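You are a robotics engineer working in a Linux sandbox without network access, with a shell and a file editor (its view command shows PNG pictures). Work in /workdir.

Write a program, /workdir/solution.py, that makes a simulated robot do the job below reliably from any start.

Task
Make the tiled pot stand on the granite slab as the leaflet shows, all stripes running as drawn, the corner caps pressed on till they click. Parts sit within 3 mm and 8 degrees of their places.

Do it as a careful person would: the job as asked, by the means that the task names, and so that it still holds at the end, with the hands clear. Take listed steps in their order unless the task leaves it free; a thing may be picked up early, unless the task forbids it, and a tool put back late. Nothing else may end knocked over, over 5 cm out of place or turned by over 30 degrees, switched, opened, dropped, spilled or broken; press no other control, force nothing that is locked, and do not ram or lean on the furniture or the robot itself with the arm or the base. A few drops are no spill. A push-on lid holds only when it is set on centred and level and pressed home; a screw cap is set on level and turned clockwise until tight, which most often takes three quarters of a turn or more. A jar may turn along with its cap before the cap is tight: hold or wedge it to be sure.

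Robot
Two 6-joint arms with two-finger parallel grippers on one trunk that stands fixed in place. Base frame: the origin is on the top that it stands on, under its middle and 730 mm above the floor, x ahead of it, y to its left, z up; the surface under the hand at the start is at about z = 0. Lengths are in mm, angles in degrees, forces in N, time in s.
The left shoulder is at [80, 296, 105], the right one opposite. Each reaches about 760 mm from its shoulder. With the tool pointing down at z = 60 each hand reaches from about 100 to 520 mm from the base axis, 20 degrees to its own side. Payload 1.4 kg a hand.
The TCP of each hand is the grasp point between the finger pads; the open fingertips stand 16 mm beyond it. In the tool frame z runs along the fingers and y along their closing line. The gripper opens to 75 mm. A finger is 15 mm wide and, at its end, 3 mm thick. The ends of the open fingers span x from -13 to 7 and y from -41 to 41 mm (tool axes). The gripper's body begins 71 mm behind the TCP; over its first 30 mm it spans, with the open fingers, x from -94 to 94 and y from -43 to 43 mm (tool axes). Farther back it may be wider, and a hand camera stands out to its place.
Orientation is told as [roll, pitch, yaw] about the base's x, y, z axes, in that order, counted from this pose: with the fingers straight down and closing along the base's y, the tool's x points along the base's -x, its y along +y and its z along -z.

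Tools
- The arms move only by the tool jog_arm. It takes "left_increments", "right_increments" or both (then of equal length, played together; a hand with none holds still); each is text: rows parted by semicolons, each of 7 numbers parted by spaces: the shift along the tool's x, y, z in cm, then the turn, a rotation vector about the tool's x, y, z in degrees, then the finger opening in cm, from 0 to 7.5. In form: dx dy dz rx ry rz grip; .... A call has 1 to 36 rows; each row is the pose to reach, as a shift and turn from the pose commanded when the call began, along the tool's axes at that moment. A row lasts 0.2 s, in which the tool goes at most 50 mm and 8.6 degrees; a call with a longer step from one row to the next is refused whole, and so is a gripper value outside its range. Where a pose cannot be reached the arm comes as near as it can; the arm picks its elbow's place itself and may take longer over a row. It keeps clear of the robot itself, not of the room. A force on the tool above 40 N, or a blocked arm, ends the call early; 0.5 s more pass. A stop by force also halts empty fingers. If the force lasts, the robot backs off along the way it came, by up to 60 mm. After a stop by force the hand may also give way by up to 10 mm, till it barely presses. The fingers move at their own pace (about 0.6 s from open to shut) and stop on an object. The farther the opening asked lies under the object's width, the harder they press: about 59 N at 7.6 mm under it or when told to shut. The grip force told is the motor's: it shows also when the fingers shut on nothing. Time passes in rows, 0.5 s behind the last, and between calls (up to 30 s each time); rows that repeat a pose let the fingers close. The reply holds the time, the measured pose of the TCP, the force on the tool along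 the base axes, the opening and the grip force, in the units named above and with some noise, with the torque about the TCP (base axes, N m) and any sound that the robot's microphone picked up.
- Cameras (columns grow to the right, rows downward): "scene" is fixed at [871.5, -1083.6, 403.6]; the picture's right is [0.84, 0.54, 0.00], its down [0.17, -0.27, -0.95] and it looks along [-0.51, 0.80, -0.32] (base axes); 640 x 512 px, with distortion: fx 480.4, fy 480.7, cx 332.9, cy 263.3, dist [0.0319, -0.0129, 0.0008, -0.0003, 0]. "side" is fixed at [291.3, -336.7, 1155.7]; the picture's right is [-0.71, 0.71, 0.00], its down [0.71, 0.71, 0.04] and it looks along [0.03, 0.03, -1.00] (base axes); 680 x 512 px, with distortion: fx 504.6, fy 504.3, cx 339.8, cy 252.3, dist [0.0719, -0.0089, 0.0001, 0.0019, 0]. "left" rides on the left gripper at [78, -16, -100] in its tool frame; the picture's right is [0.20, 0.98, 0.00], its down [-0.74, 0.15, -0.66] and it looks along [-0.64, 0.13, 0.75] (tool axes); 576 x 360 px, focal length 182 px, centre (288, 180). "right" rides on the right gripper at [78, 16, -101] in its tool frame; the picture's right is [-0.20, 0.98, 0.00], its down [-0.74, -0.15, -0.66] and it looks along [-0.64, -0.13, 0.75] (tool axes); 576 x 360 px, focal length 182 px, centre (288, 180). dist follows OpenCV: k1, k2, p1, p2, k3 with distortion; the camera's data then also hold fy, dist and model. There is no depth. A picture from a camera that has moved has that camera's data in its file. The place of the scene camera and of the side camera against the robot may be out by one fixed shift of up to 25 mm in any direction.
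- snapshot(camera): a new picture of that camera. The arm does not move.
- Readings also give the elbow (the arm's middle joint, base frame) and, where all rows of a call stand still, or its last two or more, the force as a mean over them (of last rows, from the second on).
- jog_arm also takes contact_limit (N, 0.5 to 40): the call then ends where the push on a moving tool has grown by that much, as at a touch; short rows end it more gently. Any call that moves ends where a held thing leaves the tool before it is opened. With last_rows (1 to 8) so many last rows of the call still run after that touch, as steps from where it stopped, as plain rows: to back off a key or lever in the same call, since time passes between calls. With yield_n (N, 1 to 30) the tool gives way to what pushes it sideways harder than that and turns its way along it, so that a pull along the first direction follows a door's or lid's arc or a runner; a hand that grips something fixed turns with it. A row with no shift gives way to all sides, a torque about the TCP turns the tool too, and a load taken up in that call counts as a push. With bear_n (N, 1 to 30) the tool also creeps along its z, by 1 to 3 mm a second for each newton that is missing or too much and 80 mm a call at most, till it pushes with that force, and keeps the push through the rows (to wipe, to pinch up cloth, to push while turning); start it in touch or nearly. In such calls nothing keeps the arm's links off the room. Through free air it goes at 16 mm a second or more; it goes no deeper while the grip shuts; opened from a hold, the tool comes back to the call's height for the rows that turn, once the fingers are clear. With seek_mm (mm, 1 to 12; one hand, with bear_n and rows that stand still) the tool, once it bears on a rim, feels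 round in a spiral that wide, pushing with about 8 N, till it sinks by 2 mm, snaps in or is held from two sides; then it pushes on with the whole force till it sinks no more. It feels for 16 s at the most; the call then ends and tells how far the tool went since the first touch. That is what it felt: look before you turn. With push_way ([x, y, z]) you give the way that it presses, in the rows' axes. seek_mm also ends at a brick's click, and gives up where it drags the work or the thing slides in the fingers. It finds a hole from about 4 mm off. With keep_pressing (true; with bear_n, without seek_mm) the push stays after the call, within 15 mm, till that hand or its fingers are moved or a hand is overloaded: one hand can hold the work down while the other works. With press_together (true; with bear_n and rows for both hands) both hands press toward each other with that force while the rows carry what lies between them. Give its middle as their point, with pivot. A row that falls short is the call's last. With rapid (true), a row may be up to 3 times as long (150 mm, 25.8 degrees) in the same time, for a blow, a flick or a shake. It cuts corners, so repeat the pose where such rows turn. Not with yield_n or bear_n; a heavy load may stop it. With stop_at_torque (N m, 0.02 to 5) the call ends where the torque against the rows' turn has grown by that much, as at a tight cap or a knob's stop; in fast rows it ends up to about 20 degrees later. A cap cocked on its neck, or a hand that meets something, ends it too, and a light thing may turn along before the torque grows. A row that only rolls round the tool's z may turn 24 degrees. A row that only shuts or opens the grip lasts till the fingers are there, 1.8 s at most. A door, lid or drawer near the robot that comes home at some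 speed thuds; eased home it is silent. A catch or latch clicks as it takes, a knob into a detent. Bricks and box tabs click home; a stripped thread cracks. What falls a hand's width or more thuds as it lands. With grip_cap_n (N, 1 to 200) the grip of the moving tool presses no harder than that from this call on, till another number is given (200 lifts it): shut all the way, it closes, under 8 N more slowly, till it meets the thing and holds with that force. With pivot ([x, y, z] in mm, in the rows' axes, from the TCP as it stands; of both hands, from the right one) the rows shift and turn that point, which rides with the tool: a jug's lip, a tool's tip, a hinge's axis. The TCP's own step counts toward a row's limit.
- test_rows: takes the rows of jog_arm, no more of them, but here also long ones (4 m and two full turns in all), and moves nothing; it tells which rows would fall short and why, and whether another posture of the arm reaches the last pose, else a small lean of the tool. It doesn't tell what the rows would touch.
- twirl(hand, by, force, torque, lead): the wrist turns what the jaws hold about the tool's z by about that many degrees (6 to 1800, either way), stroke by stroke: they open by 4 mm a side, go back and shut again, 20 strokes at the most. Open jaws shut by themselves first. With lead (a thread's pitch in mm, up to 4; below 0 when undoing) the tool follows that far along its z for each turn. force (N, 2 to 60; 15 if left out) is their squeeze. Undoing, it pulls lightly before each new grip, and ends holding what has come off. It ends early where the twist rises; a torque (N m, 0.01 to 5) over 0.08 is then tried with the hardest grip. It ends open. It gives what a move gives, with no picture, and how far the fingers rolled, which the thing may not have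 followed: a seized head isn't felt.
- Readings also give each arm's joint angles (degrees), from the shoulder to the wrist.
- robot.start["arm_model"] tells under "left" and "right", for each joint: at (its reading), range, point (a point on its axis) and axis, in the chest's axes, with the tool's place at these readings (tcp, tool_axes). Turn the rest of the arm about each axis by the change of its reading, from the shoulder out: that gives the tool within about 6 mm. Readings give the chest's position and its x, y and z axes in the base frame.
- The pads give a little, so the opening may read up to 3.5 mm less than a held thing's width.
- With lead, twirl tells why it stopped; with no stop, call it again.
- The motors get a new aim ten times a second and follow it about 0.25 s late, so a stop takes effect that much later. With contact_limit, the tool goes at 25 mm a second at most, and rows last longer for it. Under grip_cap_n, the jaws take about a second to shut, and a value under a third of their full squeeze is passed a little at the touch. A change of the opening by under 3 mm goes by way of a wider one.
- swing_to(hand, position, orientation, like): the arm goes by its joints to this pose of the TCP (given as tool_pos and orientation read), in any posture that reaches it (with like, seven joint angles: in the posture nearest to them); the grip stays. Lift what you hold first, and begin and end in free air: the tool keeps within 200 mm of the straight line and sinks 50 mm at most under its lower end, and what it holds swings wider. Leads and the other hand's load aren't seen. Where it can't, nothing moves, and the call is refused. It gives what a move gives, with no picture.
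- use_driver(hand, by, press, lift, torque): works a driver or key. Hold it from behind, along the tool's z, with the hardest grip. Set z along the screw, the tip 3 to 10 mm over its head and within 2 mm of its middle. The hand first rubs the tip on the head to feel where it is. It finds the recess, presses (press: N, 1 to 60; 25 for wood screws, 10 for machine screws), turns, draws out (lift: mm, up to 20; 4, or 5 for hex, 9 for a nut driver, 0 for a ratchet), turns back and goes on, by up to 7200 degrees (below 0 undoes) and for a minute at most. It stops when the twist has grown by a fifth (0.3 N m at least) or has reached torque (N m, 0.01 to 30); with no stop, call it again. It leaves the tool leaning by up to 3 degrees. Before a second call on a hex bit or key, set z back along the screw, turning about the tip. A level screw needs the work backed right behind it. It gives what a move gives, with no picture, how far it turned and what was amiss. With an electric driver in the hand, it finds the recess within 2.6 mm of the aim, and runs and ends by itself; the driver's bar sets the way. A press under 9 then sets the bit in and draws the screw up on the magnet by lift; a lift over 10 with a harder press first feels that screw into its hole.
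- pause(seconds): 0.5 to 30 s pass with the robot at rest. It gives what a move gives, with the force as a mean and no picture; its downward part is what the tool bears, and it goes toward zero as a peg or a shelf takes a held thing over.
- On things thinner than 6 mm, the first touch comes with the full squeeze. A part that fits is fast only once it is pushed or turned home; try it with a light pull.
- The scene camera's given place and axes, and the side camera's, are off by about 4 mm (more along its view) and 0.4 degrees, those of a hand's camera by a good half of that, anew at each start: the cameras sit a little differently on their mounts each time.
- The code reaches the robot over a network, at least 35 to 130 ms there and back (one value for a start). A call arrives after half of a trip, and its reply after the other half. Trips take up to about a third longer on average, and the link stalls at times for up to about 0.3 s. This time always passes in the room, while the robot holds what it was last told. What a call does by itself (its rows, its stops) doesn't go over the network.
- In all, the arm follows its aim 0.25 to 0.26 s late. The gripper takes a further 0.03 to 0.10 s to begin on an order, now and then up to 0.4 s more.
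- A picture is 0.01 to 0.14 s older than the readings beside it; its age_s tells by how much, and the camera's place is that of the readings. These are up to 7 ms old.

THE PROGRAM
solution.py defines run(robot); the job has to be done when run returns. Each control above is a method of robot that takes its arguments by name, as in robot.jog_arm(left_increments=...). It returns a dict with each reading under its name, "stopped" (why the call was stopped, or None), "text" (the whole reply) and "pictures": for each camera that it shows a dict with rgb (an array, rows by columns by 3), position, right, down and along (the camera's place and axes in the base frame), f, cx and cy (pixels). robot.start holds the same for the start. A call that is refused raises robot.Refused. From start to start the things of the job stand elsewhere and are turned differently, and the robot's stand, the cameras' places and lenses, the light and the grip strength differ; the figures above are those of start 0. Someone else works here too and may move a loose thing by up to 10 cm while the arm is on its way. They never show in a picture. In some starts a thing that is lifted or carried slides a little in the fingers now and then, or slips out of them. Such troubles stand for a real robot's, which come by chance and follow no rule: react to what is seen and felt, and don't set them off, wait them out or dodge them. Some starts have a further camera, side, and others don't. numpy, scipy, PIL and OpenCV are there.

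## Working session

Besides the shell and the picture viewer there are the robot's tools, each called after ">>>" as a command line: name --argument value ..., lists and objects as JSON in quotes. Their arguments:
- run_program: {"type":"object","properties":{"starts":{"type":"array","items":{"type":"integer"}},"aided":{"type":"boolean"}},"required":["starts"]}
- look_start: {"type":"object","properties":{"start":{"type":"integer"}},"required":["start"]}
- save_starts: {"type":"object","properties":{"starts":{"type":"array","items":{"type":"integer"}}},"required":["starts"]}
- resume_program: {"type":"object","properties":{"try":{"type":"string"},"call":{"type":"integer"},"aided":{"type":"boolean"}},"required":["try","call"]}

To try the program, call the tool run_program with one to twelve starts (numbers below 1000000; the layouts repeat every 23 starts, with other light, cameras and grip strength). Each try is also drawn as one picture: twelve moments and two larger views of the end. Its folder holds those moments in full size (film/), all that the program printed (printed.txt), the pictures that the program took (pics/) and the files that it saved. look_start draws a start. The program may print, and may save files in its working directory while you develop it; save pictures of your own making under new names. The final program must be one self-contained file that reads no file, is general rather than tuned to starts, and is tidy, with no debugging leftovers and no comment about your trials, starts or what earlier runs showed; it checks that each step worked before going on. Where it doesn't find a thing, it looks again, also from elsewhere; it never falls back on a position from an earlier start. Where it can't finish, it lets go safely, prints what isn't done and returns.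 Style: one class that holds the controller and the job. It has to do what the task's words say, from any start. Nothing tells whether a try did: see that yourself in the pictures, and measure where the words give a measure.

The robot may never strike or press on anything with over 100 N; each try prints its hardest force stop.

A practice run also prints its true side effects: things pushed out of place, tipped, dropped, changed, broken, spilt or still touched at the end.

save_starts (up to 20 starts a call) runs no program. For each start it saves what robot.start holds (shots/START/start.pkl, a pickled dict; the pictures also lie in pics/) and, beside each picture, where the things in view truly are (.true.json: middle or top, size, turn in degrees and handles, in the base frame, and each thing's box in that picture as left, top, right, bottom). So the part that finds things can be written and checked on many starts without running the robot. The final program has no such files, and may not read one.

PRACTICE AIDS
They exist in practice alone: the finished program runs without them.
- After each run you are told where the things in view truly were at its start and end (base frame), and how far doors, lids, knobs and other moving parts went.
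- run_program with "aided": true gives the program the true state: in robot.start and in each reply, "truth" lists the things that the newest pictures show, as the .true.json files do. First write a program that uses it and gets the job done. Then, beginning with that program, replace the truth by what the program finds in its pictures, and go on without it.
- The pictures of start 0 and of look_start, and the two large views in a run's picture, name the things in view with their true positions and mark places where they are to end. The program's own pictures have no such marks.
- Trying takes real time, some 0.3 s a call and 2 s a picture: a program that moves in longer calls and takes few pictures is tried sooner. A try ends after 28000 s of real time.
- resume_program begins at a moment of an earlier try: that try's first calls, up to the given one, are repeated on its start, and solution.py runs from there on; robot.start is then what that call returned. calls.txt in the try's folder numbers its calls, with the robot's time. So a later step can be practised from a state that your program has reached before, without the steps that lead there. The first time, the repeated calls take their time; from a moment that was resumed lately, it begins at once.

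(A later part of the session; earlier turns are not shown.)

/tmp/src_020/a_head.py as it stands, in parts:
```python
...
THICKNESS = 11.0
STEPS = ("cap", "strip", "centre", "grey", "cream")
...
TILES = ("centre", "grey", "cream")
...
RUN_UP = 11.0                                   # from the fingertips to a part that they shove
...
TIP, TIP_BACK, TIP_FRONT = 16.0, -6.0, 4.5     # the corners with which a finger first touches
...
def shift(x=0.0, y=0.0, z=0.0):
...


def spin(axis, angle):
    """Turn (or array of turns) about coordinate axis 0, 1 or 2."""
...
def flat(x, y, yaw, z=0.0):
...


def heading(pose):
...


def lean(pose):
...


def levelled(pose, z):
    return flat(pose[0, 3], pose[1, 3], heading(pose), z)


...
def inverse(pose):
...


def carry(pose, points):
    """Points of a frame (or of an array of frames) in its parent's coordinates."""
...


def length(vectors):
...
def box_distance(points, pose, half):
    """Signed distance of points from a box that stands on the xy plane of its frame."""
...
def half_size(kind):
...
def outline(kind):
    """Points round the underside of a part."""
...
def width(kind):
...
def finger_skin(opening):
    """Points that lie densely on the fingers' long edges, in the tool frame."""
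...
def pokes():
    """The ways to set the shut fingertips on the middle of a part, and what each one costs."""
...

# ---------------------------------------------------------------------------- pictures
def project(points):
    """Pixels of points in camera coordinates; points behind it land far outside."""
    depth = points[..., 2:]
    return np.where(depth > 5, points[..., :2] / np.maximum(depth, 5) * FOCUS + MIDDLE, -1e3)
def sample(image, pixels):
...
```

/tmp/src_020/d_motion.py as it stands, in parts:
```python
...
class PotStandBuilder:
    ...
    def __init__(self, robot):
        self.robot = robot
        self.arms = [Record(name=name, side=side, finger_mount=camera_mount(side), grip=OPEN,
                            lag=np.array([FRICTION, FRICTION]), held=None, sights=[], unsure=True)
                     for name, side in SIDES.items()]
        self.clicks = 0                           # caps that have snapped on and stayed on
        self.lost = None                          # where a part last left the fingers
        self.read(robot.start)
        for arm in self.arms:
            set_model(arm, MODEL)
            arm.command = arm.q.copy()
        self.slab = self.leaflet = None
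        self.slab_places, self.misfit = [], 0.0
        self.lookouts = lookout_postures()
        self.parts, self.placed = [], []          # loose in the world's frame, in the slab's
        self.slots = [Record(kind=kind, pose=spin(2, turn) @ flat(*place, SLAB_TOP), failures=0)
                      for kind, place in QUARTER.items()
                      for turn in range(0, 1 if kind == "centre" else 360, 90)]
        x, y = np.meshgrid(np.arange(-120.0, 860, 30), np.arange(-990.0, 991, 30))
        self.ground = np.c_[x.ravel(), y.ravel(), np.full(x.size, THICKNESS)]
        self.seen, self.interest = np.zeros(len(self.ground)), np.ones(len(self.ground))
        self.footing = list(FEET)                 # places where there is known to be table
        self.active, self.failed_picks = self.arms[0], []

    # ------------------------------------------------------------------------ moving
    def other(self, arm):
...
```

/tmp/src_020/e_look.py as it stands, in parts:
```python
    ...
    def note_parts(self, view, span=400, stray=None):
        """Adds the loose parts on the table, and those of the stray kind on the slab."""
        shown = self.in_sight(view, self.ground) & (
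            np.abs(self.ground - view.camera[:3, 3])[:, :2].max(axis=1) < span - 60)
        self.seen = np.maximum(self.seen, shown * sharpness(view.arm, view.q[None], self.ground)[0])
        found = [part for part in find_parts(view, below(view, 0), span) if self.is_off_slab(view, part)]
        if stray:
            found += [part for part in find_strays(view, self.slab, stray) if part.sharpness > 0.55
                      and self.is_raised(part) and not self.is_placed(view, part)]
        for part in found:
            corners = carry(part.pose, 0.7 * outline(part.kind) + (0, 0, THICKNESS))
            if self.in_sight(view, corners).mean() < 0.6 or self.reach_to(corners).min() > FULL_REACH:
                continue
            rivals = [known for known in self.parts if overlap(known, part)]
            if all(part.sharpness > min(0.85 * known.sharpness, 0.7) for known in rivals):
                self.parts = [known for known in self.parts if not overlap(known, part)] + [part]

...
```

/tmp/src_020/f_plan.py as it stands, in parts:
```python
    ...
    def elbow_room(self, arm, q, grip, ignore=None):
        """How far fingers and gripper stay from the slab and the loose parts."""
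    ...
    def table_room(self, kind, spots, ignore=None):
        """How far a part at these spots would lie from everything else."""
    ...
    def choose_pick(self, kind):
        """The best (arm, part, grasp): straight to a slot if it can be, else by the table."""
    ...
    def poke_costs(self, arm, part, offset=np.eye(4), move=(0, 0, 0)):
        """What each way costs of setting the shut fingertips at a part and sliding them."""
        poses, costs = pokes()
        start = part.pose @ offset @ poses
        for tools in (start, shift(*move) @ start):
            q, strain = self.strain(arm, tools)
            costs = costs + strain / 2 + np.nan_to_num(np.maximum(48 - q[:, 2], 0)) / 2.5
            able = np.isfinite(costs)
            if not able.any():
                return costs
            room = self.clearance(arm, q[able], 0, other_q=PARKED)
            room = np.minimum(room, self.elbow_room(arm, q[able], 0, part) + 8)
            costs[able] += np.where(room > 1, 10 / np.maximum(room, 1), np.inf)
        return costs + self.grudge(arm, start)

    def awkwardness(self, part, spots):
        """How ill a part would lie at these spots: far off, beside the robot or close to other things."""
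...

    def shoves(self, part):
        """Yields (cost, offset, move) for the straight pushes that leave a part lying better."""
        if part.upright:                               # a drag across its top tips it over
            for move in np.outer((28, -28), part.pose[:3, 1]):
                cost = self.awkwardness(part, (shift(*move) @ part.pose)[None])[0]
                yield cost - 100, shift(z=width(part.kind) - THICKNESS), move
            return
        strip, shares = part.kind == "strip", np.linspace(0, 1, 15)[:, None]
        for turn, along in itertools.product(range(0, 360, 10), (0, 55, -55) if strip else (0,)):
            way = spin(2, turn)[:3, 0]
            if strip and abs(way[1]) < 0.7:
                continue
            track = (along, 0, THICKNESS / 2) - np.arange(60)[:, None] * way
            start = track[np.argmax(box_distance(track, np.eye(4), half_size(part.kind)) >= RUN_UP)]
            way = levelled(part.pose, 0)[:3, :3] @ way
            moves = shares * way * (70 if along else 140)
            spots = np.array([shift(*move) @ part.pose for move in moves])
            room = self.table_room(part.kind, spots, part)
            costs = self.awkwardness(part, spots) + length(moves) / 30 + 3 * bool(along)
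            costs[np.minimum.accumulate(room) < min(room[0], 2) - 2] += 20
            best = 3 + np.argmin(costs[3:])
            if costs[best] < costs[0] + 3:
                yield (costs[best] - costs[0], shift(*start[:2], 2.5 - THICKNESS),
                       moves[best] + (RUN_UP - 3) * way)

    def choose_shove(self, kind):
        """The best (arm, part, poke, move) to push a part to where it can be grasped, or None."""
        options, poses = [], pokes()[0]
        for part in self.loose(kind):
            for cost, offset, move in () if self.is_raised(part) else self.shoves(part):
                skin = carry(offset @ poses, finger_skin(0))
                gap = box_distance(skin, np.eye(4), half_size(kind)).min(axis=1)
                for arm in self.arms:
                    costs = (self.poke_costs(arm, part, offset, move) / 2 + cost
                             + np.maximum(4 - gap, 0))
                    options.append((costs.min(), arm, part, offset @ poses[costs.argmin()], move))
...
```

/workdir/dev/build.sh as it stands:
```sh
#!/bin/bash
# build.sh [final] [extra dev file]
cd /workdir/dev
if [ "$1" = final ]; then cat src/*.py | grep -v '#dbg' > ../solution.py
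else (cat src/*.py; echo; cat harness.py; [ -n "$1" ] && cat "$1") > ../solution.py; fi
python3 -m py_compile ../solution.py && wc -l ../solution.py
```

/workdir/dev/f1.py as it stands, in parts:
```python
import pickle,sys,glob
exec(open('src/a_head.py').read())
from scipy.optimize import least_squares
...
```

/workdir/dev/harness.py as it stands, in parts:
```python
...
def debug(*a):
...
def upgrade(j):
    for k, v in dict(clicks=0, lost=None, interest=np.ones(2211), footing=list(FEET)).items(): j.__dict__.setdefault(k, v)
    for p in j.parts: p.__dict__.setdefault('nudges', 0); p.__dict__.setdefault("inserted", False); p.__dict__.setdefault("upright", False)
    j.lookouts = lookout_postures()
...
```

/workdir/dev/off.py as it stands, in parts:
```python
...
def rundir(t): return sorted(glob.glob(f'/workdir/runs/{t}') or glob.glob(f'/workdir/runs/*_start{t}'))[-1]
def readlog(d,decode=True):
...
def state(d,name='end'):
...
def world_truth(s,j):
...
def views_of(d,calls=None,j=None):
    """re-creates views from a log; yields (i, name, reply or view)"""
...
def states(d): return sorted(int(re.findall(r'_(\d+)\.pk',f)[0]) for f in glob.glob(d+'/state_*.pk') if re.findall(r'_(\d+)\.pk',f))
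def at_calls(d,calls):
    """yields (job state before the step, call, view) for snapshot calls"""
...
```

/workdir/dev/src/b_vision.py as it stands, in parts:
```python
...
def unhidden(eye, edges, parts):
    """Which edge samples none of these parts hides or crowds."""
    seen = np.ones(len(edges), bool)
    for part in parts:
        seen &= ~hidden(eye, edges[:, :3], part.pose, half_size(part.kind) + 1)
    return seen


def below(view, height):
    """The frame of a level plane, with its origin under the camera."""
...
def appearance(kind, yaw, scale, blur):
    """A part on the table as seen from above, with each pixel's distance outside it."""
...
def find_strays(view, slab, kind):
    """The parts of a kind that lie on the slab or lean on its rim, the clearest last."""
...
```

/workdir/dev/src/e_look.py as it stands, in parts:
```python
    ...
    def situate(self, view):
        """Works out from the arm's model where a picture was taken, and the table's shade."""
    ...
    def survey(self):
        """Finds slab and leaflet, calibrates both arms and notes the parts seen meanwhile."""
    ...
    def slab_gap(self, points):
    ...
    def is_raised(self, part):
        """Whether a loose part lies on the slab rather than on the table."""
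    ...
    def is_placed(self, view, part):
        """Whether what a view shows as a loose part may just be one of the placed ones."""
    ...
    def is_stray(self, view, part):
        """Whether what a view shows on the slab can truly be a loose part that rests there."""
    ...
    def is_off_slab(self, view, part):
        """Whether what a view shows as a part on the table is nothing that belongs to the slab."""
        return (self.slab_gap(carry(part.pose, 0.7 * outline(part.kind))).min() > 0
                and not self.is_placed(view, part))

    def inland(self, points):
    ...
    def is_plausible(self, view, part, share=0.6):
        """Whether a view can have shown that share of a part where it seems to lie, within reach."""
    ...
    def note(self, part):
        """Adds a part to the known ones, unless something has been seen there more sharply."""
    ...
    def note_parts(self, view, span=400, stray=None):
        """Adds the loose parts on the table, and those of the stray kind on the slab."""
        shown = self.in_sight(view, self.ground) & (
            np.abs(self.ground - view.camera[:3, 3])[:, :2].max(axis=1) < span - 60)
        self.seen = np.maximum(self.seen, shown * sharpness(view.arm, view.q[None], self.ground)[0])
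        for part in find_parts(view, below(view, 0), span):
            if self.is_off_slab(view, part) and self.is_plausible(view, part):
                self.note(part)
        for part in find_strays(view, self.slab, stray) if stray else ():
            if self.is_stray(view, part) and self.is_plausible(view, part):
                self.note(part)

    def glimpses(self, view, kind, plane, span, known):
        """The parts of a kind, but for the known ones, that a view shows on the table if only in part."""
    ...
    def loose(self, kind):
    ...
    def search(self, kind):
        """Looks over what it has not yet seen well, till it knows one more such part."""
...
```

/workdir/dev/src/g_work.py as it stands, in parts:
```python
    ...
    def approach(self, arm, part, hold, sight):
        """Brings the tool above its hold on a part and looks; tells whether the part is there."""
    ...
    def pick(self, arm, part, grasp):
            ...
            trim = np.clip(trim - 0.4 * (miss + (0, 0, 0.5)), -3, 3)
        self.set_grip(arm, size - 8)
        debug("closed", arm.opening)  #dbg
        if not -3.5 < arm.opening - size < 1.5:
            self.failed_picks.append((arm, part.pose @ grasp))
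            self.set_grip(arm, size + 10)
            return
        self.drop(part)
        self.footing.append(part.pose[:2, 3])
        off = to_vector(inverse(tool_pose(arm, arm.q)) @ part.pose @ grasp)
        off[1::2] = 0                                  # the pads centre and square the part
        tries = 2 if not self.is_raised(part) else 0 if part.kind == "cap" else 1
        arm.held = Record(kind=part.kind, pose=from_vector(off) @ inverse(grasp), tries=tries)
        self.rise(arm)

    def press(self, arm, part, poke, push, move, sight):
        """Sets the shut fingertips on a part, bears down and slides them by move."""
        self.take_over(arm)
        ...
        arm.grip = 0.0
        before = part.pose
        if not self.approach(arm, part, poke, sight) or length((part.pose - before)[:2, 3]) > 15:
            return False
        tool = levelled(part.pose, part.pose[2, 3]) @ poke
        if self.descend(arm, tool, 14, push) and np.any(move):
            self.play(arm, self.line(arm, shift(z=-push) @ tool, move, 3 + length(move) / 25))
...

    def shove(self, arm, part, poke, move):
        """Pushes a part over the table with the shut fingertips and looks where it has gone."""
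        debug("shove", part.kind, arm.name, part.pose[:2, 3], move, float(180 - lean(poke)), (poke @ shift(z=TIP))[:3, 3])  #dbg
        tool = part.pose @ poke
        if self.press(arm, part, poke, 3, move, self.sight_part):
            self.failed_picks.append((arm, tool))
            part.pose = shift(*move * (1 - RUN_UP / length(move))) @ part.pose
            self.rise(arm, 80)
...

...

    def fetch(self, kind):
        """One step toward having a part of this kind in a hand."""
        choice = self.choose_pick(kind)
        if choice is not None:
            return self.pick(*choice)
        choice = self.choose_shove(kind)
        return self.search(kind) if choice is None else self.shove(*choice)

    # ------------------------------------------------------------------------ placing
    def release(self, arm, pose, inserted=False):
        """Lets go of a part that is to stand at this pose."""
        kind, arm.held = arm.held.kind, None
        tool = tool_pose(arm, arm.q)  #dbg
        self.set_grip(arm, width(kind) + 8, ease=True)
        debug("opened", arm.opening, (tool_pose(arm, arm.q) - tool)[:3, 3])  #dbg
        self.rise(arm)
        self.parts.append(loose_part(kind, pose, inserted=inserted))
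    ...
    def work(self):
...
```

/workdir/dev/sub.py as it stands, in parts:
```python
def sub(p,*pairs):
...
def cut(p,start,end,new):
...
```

View /workdir/dev/a.png

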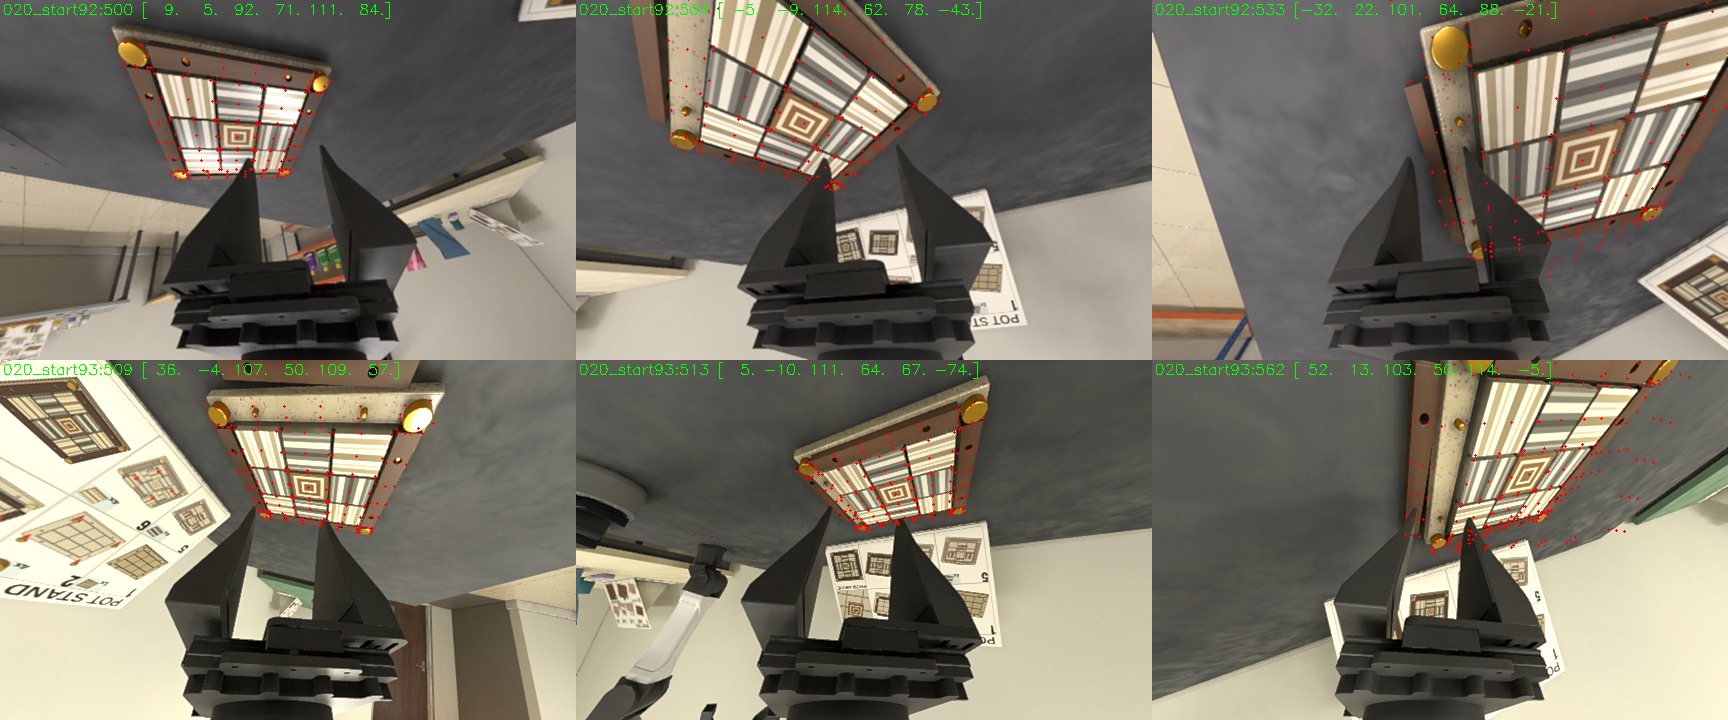

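```bash
cd /workdir/dev; cat /tmp/o1.txt; cat > t78.py <<'E'
from off import *
n=0
for d in sorted(glob.glob('/workdir/runs/01[0-5]_*')+glob.glob('/workdir/runs/02*')):
    if not os.path.exists(d+'/state_end.pk'): continue
    try: j=state(d)
    except Exception as e: continue
    n+=1; ev=[]
    for l in open(d+'/debug.txt'):
        m=re.match(r'\[(\d+)\] LOST (\w+) \S+ \[(.*?)\]',l)
        if m:
            p=np.array(m[3].split(),float); ev.append((int(m[1]),m[2],int(j.slab_gap(np.array([[p[0],p[1],10]]))[0]),int(p[2])))
    if ev: print(d[14:],ev)
print(n)
E
python3 t78.py
```

```text
020_start92 498 noted [] glimpses [] 35.7 1.7
020_start92 500 noted [] glimpses [] 23.8 1.5
020_start92 502 noted [] glimpses [([330.0, -465.0, 0.0], 168, 0, 'U', 0.67, 0.0)] 25.6 1.5
020_start92 504 noted [] glimpses [] 21.5 1.3
020_start92 506 noted [] glimpses [] 35.9 1.5
020_start92 508 noted [] glimpses [] 24.4 1.7
020_start92 510 noted [] glimpses [] 27.3 1.4
020_start92 513 noted [] glimpses [] 26.6 1.7
020_start92 529 noted [([296.0, -444.0, 14.0], -14, 9, '', 0.65, 0.85)] glimpses [([332.0, -463.0, 0.0], 168, 0, 'U', 0.72, 0.0)] 20.9 1.6
020_start92 531 noted [([297.0, -443.0, 27.0], -12, 36, '', 0.6, 0.8)] glimpses [([337.0, -460.0, 0.0], 168, 0, 'U', 0.8, 0.0)] 24.6 1.6
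020_start92 533 noted [([331.0, -452.0, 15.0], -10, 10, '', 0.61, 0.76)] glimpses [([332.0, -459.0, 0.0], 168, 0, 'U', 0.8, 0.0)] 20.3 1.3
020_start92 560 noted [] glimpses [] 30.3 1.5
020_start92 562 noted [([343.0, -454.0, 14.0], -12, 40, '', 0.63, 0.97)] glimpses [] 17.7 1.5
011_start13 [(369, 'cream', 55, 69)]
011_start6 [(367, 'grey', 110, 73)]
012_start47 [(362, 'cream', -10, 71)]
012_start55 [(221, 'strip', 121, 65), (295, 'grey', -10, 78), (398, 'cream', -9, 67)]
015_start72 [(92, 'cap', -10, 67), (524, 'grey', 111, 75)]
015_start76 [(192, 'strip', 248, 70)]
020_start108 [(162, 'strip', -10, 66), (222, 'strip', 146, 57)]
020_start86 [(237, 'strip', 35, 61)]
020_start93 [(301, 'grey', 76, 75), (348, 'cream', 58, 72)]
50
```

```bash
cd /workdir/dev; cat > /tmp/e2.py <<'E'
from sub import *
G='g_work.py'; E='e_look.py'; F='f_plan.py'
sub('a_head.py',('''def levelled(pose, z):
    return flat(pose[0, 3], pose[1, 3], heading(pose), z)
''','''def levelled(pose, z=None):
    return flat(pose[0, 3], pose[1, 3], heading(pose), pose[2, 3] if z is None else z)
'''))
sub(E,('''        for part in find_strays(view, self.slab, stray) if stray else ():
            if self.is_stray(view, part) and self.is_plausible(view, part):
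                self.note(part)
''','''        if stray:
            for part in self.glimpses(view, stray, self.slab, 250, self.parts):
                self.note(part)
            for part in find_strays(view, self.slab, stray):
                if self.is_stray(view, part) and self.is_plausible(view, part):
                    self.note(part)
'''))
sub(F,('start = part.pose @ offset @ poses','start = levelled(part.pose) @ offset @ poses'))
cut(F,'    def shoves(self',None,'''    def shoves(self, part):
        """Yields (cost, offset, move) for the pushes and drags that leave a part lying better."""
        if part.upright:                               # a drag across its top tips it over
            for move in np.outer((28, -28), part.pose[:3, 1]):
                cost = self.awkwardness(part, (shift(*move) @ part.pose)[None])[0]
                yield cost - 100, shift(z=width(part.kind) - THICKNESS), move
            return
        lying, shares = levelled(part.pose, 0), np.linspace(0, 1, 15)[:, None]
        for way, offset, run_up, farthest, cost in strokes(part.kind):
            if run_up and self.is_raised(part):
                continue
            way = lying[:3, :3] @ way
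            moves = shares * way * farthest
            spots = np.array([shift(*move) @ lying for move in moves])
            room = self.table_room(part.kind, spots, part)
            costs = self.awkwardness(part, spots) + length(moves) / 30
            costs[np.minimum.accumulate(room) < min(room[0], 2) - 2] += 20
            best = 3 + np.argmin(costs[3:])
            if costs[best] < costs[0] + 3:
                yield cost + costs[best] - costs[0], offset, moves[best] + run_up * way

    def choose_shove(self, kind):
        """The best (arm, part, poke, move) to bring a part to where it can be grasped, or None."""
        options, poses = [], pokes()[0]
        for part in self.loose(kind):
            for cost, offset, move in self.shoves(part):
                skin = carry(offset @ poses, finger_skin(0))
                gap = box_distance(skin, np.eye(4), half_size(kind)).min(axis=1)
                for arm in self.arms:
                    costs = (self.poke_costs(arm, part, offset, move) / 2 + cost
                             + np.maximum(4 - gap, 0))
                    options.append((costs.min(), arm, part, offset @ poses[costs.argmin()], move))
        best = min(options, key=lambda option: option[0], default=(np.inf,))
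        return best[1:] if np.isfinite(best[0]) else None
''')
sub('a_head.py',('''

# ---------------------------------------------------------------------------- pictures
''','''

def strokes(kind):
    """Yields the ways to move a part over the table: by a push from beside it or a drag on its top.

    Each is (way, offset of the fingertips, their run-up, longest move, cost), in the part's frame.
    """
    strip = kind == "strip"
    for turn, along in itertools.product(range(0, 360, 10), (0, 55, -55) if strip else (0,)):
        way = spin(2, turn)[:3, 0]
        if not strip or abs(way[1]) > 0.7:
            track = (along, 0, THICKNESS / 2) - np.arange(60)[:, None] * way
            start = track[np.argmax(box_distance(track, np.eye(4), half_size(kind)) >= RUN_UP)]
            yield way, shift(*start[:2], 2.5 - THICKNESS), RUN_UP - 3, *((70, 0) if along else (140, 0))
        if not along and turn % 30 == 0:
            yield way, np.eye(4), 0, 60, 12


# ---------------------------------------------------------------------------- pictures
'''),('*((70, 0) if along else (140, 0))','*((70, 3) if along else (140, 0))'))
sub(G,('''        if not self.approach(arm, part, poke, sight) or length((part.pose - before)[:2, 3]) > 15:
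            return False
        tool = levelled(part.pose, part.pose[2, 3]) @ poke
''','''        if (not self.approach(arm, part, inverse(before) @ levelled(before) @ poke, sight)
                or length((part.pose - before)[:2, 3]) > 15):
            return False
        tool = levelled(part.pose) @ poke
'''),('''        tool = part.pose @ poke
        if self.press(arm''','''        tool = levelled(part.pose) @ poke
        if self.press(arm'''),
('part.pose = shift(*move * (1 - RUN_UP / length(move))) @ part.pose','part.pose = shift(*move * (1 - RUN_UP / length(move))) @ levelled(part.pose, 0)'),
('"""Pushes a part over the table','"""Moves a part over the table'))
E
PYTHONPATH=. python3 /tmp/e2.py; ./build.sh
cat > t79.py <<'E'
from off import *
import off; off.debug=lambda *a:0
def show(ps): return [(p.pose[:3,3].round().tolist(),round(float(heading(p.pose))),round(float(lean(p.pose))),'U'*p.upright,round(float(p.share),2),round(float(p.likeness),2)) for p in ps]
for a in sys.argv[2:]:
    t,c=a.split(':');d=rundir(t);kind=sys.argv[1]
    for j,i,v in at_calls(d,[int(x) for x in c.split(',')]):
        j.parts=[p for p in j.parts if p.kind!=kind]
        j.note_parts(v,300,kind);print(t,i,'noted',show(j.loose(kind)))
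        if j.loose(kind):
            t0=time.time();c=j.choose_pick(kind);s=j.choose_shove(kind)
            print('  pick',c is not None,'shove',s and (s[0].name,(s[2]@shift(z=TIP))[:3,3],s[3]),round(time.time()-t0,1))
E
(python3 t79.py strip 020_start92:502,533 > /tmp/o1.txt 2>&1 &) ; python3 t79.py strip 020_start93:511,519,562; sleep 5; cat /tmp/o1.txt
```

```text
2169 ../solution.py
020_start93 511 noted [([327.0, 90.0, 1.0], 131, 0, '', 0.97, 1.0)]
020_start92 502 noted [([333.0, -464.0, 0.0], 170, 0, 'U', 0.7, 0.0)]
Traceback (most recent call last):
  File "/workdir/dev/t79.py", line 10, in <module>
    t0=time.time();c=j.choose_pick(kind);s=j.choose_shove(kind)
                     ~~~~~~~~~~~~~^^^^^^
  File "<string>", line 1577, in choose_pick
  File "<string>", line 1539, in slot_costs
ValueError: attempt to get argmin of an empty sequenceTraceback (most recent call last):
  File "/workdir/dev/t79.py", line 10, in <module>
    t0=time.time();c=j.choose_pick(kind);s=j.choose_shove(kind)
                     ~~~~~~~~~~~~~^^^^^^
  File "<string>", line 1577, in choose_pick
  File "<string>", line 1539, in slot_costs
ValueError: attempt to get argmin of an empty sequence
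```

```bash
cd /workdir/dev; cat > t80.py <<'E'
from off import *
import off; off.debug=lambda *a:0
for s in map(int,sys.argv[1:]):
    d=rundir(f'020_start{s}'); S=states(d); j=state(d,S[0]); W=world_truth(s,j); n=0; bad=[]; good=0
    for _,i,v in views_of(d,range(S[0]-22,S[0]),j):
        j.situate(v); n+=1
        for kind in STEPS:
            for g in j.glimpses(v,kind,below(v,0),520,[]):
                near=[k for k,P in W if length((P-g.pose)[:2,3])<35]
                if kind in near and not g.upright: good+=1
                else: bad.append((i,kind,g.pose[:2,3].round().tolist(),'U'*g.upright,near,round(float(g.sharpness),2)))
    print(s,n,good,len(bad),bad[:12],flush=True)
E
(python3 t80.py 86 87 92 93 > /tmp/o2.txt 2>&1 &); python3 t80.py 97 103 108 113; sleep 15; cat /tmp/o2.txt
```

```text
97 8 32 20 [(37, 'cap', [317.0, -287.0], '', [], 0.5), (39, 'cap', [317.0, -289.0], '', [], 0.57), (43, 'grey', [465.0, -206.0], '', [], 0.55), (43, 'cream', [389.0, -168.0], '', [], 0.67), (43, 'cream', [429.0, -208.0], '', [], 0.6), (46, 'cap', [681.0, -422.0], '', [], 0.38), (46, 'strip', [566.0, -297.0], 'U', [], 0.6), (48, 'grey', [456.0, -221.0], '', [], 0.54), (48, 'cream', [419.0, -220.0], '', [], 0.55), (48, 'cream', [419.0, -142.0], '', [], 0.67), (48, 'cream', [380.0, -140.0], '', [], 0.68), (48, 'cream', [418.0, -182.0], '', [], 0.6)]
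103 7 53 22 [(43, 'grey', [460.0, 223.0], '', [], 0.51), (43, 'cream', [461.0, 184.0], '', [], 0.57), (43, 'cream', [421.0, 181.0], '', [], 0.58), (43, 'cream', [421.0, 143.0], '', [], 0.64), (43, 'cream', [421.0, 104.0], '', [], 0.72), (43, 'cream', [382.0, 104.0], '', [], 0.71), (46, 'cream', [467.0, 136.0], '', [], 0.53), (49, 'grey', [473.0, 208.0], '', [], 0.67), (49, 'grey', [522.0, 169.0], '', [], 0.59), (55, 'cap', [161.0, 18.0], '', [], 0.72), (55, 'grey', [466.0, 213.0], '', [], 0.47), (55, 'cream', [351.0, 180.0], '', [], 0.56)]
108 8 32 26 [(44, 'grey', [519.0, -281.0], '', ['strip'], 0.51), (47, 'cap', [462.0, -513.0], '', [], 0.4), (47, 'strip', [559.0, -509.0], '', [], 0.39), (47, 'grey', [556.0, -492.0], '', [], 0.4), (47, 'grey', [591.0, -513.0], '', ['strip'], 0.38), (50, 'cap', [343.0, -519.0], '', [], 0.33), (50, 'grey', [476.0, -288.0], '', [], 0.44), (50, 'grey', [510.0, -292.0], '', ['strip'], 0.41), (50, 'cream', [360.0, -253.0], '', [], 0.52), (53, 'grey', [519.0, -281.0], '', ['strip'], 0.51), (53, 'cream', [475.0, -246.0], '', [], 0.56), (55, 'grey', [353.0, -302.0], '', [], 0.44)]
113 8 33 12 [(39, 'cap', [214.0, -118.0], '', [], 0.4), (41, 'cap', [129.0, 29.0], '', [], 0.67), (48, 'cap', [130.0, 28.0], '', [], 0.8), (48, 'grey', [282.0, 146.0], '', [], 0.58), (48, 'grey', [397.0, 147.0], '', [], 0.51), (48, 'grey', [282.0, 92.0], '', [], 0.67), (50, 'cap', [213.0, -120.0], '', [], 0.49), (50, 'grey', [559.0, -99.0], '', [], 0.54), (50, 'grey', [560.0, -124.0], '', [], 0.52), (56, 'cap', [130.0, 28.0], '', [], 0.69), (58, 'cream', [362.0, -5.0], '', [], 0.48), (58, 'cream', [308.0, -5.0], '', [], 0.53)]
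86 8 37 15 [(39, 'cap', [432.0, -100.0], '', [], 0.5), (39, 'cap', [486.0, -76.0], '', [], 0.46), (39, 'strip', [343.0, -252.0], 'U', [], 0.6), (41, 'cap', [486.0, -77.0], '', [], 0.42), (41, 'cap', [431.0, -102.0], '', [], 0.43), (41, 'cream', [421.0, 48.0], '', [], 0.54), (41, 'cream', [340.0, -33.0], '', [], 0.53), (46, 'cap', [489.0, -75.0], '', [], 0.65), (48, 'grey', [347.0, 148.0], '', [], 0.55), (50, 'cap', [485.0, -77.0], '', [], 0.59), (50, 'grey', [558.0, -72.0], '', [], 0.55), (53, 'cap', [432.0, -100.0], '', [], 0.52)]
87 7 26 11 [(45, 'cap', [333.0, -284.0], '', [], 0.62), (48, 'cap', [331.0, -281.0], '', [], 0.52), (51, 'cap', [335.0, -281.0], '', [], 0.55), (54, 'cap', [149.0, -215.0], '', [], 0.56), (54, 'cap', [335.0, -279.0], '', [], 0.51), (54, 'grey', [326.0, -226.0], '', [], 0.59), (56, 'cap', [333.0, -281.0], '', [], 0.49), (56, 'strip', [180.0, -318.0], 'U', [], 0.6), (56, 'strip', [464.0, -430.0], 'U', [], 0.6), (56, 'grey', [649.0, -431.0], '', [], 0.29), (58, 'cap', [335.0, -281.0], '', [], 0.45)]
92 7 27 13 [(53, 'cap', [490.0, -236.0], '', [], 0.45), (53, 'cap', [443.0, -135.0], '', [], 0.54), (53, 'strip', [590.0, -256.0], 'U', ['strip'], 0.6), (56, 'cap', [488.0, -237.0], '', [], 0.38), (58, 'grey', [342.0, -447.0], '', [], 0.38), (61, 'cap', [440.0, -135.0], '', [], 0.49), (61, 'cap', [487.0, -236.0], '', [], 0.44), (61, 'strip', [462.0, -600.0], 'U', ['strip'], 0.6), (61, 'grey', [450.0, -319.0], '', [], 0.46), (64, 'cap', [487.0, -236.0], '', [], 0.46), (64, 'strip', [445.0, -590.0], 'U', ['strip'], 0.6), (66, 'cap', [490.0, -235.0], '', [], 0.36)]
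93 7 46 3 [(41, 'cap', [72.0, 140.0], '', [], 0.37), (46, 'strip', [303.0, -7.0], 'U', [], 0.6), (57, 'grey', [487.0, 233.0], '', [], 0.59)]
```

```bash
cd /workdir/dev; python3 - <<'E'
from sub import *
sub('e_look.py',('''        return (self.slab_gap(carry(part.pose, 0.7 * outline(part.kind))).min() > 0
                and not self.is_placed(view, part))
''','''        inner = carry(levelled(part.pose, THICKNESS), 0.7 * outline(part.kind))
        return self.slab_gap(inner).min() > 0 and not self.is_placed(view, part)
'''))
E
cat > t80.py <<'E'
from off import *
import off; off.debug=lambda *a:0
R=[]
for s in map(int,sys.argv[1:]):
    d=rundir(f'020_start{s}'); S=states(d); j=state(d,S[0]); W=world_truth(s,j)
    L=readlog(d,False); sn=[i for i in range(S[0]+120,len(L)) if L[i][0]=='snapshot'][::5]
    for j,i,v in at_calls(d,sn):
        for kind in TILES:
            for g in j.glimpses(v,kind,below(v,0),400,[]):
                near=[k for k,P in W if length((P-g.pose)[:2,3])<25]
                out=appearance(kind,0,1.5,1)[1]
                pts=np.array([(x,y,11) for x in range(-21,22,6) for y in range(-21,22,6)])
                vis=(sample(v.clear,project(carry(inverse(v.camera)@g.pose,pts)))>.99).mean()
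                R.append((kind in near,s,i,kind,near,g.pose[:2,3].round().tolist(),round(float(g.share),2),round(float(g.likeness),2),round(float(vis),2),np.round(g.colour,2).tolist(),int(j.slab_gap(g.pose[None,:3,3]+(0,0,9))[0])))
for r in R:
    if not r[0]: print(*r[1:])
g=np.array([r[6:9] for r in R if r[0]]);print(len(g),np.percentile(g,[2,5,10,25,50],axis=0).T)
E
(python3 t80.py 86 87 > /tmp/o2.txt 2>&1 &); python3 t80.py 97 113; sleep 15; cat /tmp/o2.txt
```

```text
97 420 grey [] [182.0, -148.0] 0.94 0.98 1.0 [0.02, 2.1] 73
97 508 grey [] [518.0, -206.0] 0.49 0.8 1.0 [0.05, 1.77] 21
113 325 grey [] [237.0, 246.0] 0.87 0.9 1.0 [0.03, 2.29] 93
48 [[0.7  0.73 0.79 0.87 0.94]
 [0.76 0.81 0.92 0.94 0.97]
 [0.81 0.85 0.91 1.   1.  ]]
44 [[0.65 0.71 0.77 0.85 0.97]
 [0.8  0.81 0.87 0.93 0.95]
 [0.75 0.78 0.89 1.   1.  ]]
```

```bash
cd /workdir/dev; cat > x_drag.py <<'E'

def main(job):
    job.survey()
    global strokes
    full = strokes
    strokes = lambda kind: (s for s in full(kind) if not s[2])
    kind = ('strip', 'cap', 'grey')[int(abs(job.slab[0, 3]) * 10) % 3]
    choice = job.choose_shove(kind)
    strokes = full
    if choice:
        before = choice[1].pose.copy()
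        job.shove(*choice)
        debug('DRAG', kind, choice[3], (choice[1].pose - before)[:2, 3], any(p is choice[1] for p in job.parts))
        job.failed_picks = []
    job.work()
E
python3 t79.py strip 020_start93:522,562 020_start92:533; ./build.sh x_drag.py
```

```text
020_start93 522 noted [([327.0, 90.0, 0.0], 131, 0, '', 0.97, 1.0)]
  pick True shove ('left', array([ -7.52, -20.67,   3.46]), array([-54.28, -20.43,   0.  ])) 3.6
020_start93 562 noted [([329.0, 91.0, -1.0], 130, 0, '', 0.53, 0.97)]
  pick False shove ('left', array([-55.  , -20.  ,   3.46]), array([-44.14, -37.63,   0.  ])) 4.8
020_start92 533 noted [([331.0, -452.0, 15.0], -10, 10, '', 0.61, 0.76)]
  pick True shove ('right', array([ 0.,  0., 11.]), array([ 20.38, -56.43,   0.  ])) 2.8
2184 ../solution.py
```

```bash
cd /workdir/dev; python3 - <<'E'
from sub import *
G='g_work.py'; F='f_plan.py'
sub(F,('''self.elbow_room(arm, q[able], 0, part) + 8)''','''self.elbow_room(arm, q[able], 0, part) + leeway)'''),
('''        start = levelled(part.pose) @ offset @ poses
''','''        start, leeway = levelled(part.pose) @ offset @ poses, 8 if self.is_raised(part) else 3
'''),
('def choose_shove(self, kind):','def choose_shove(self, parts):'),
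('''        for part in self.loose(kind):
            for cost, offset, move in self.shoves(part):''','''        for part in parts:
            for cost, offset, move in self.shoves(part):'''),
('half_size(kind)).min(axis=1)\n                for arm','half_size(part.kind)).min(axis=1)\n                for arm'))
cut(G,'    def fetch(self','    # ---------','''    def fetch(self, kind):
        """One step toward having a part of this kind in a hand; one that defies the fingers is moved."""
        pick, shove = self.choose_pick(kind), None
        self.fetches += 1
        if pick is None or self.fetches % 4 == 0:
            shove = self.choose_shove(self.loose(kind) if pick is None else [pick[1]])
        if shove is not None:
            self.fetches = 0
            self.shove(*shove)
        elif pick is not None:
            self.pick(*pick)
        else:
            self.fetches = 0
            self.search(kind)

''')
sub(G,('''        self.footing.append(part.pose[:2, 3])
''','''        self.footing.append(part.pose[:2, 3])
        self.fetches = 0
'''))
sub('d_motion.py',('''        self.active, self.failed_picks = self.arms[0], []
''','''        self.active, self.failed_picks = self.arms[0], []
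        self.fetches = 0                          # picks in a row that have come to nothing
'''))
E
sed -i 's/dict(clicks=0, lost=None,/dict(clicks=0, fetches=0, lost=None,/' harness.py; sed -i 's/job.choose_shove(kind)/job.choose_shove(job.loose(kind))/' x_drag.py; sed -i 's/j.choose_shove(kind)/j.choose_shove(j.loose(kind))/' t79.py; python3 t79.py strip 020_start93:562;  ./build.sh x_drag.py
```

```text
020_start93 562 noted [([329.0, 91.0, -1.0], 130, 0, '', 0.53, 0.97)]
  pick False shove ('left', array([ 0.,  0., 11.]), array([-35.87, -30.59,   0.  ])) 3.2
2193 ../solution.py
```

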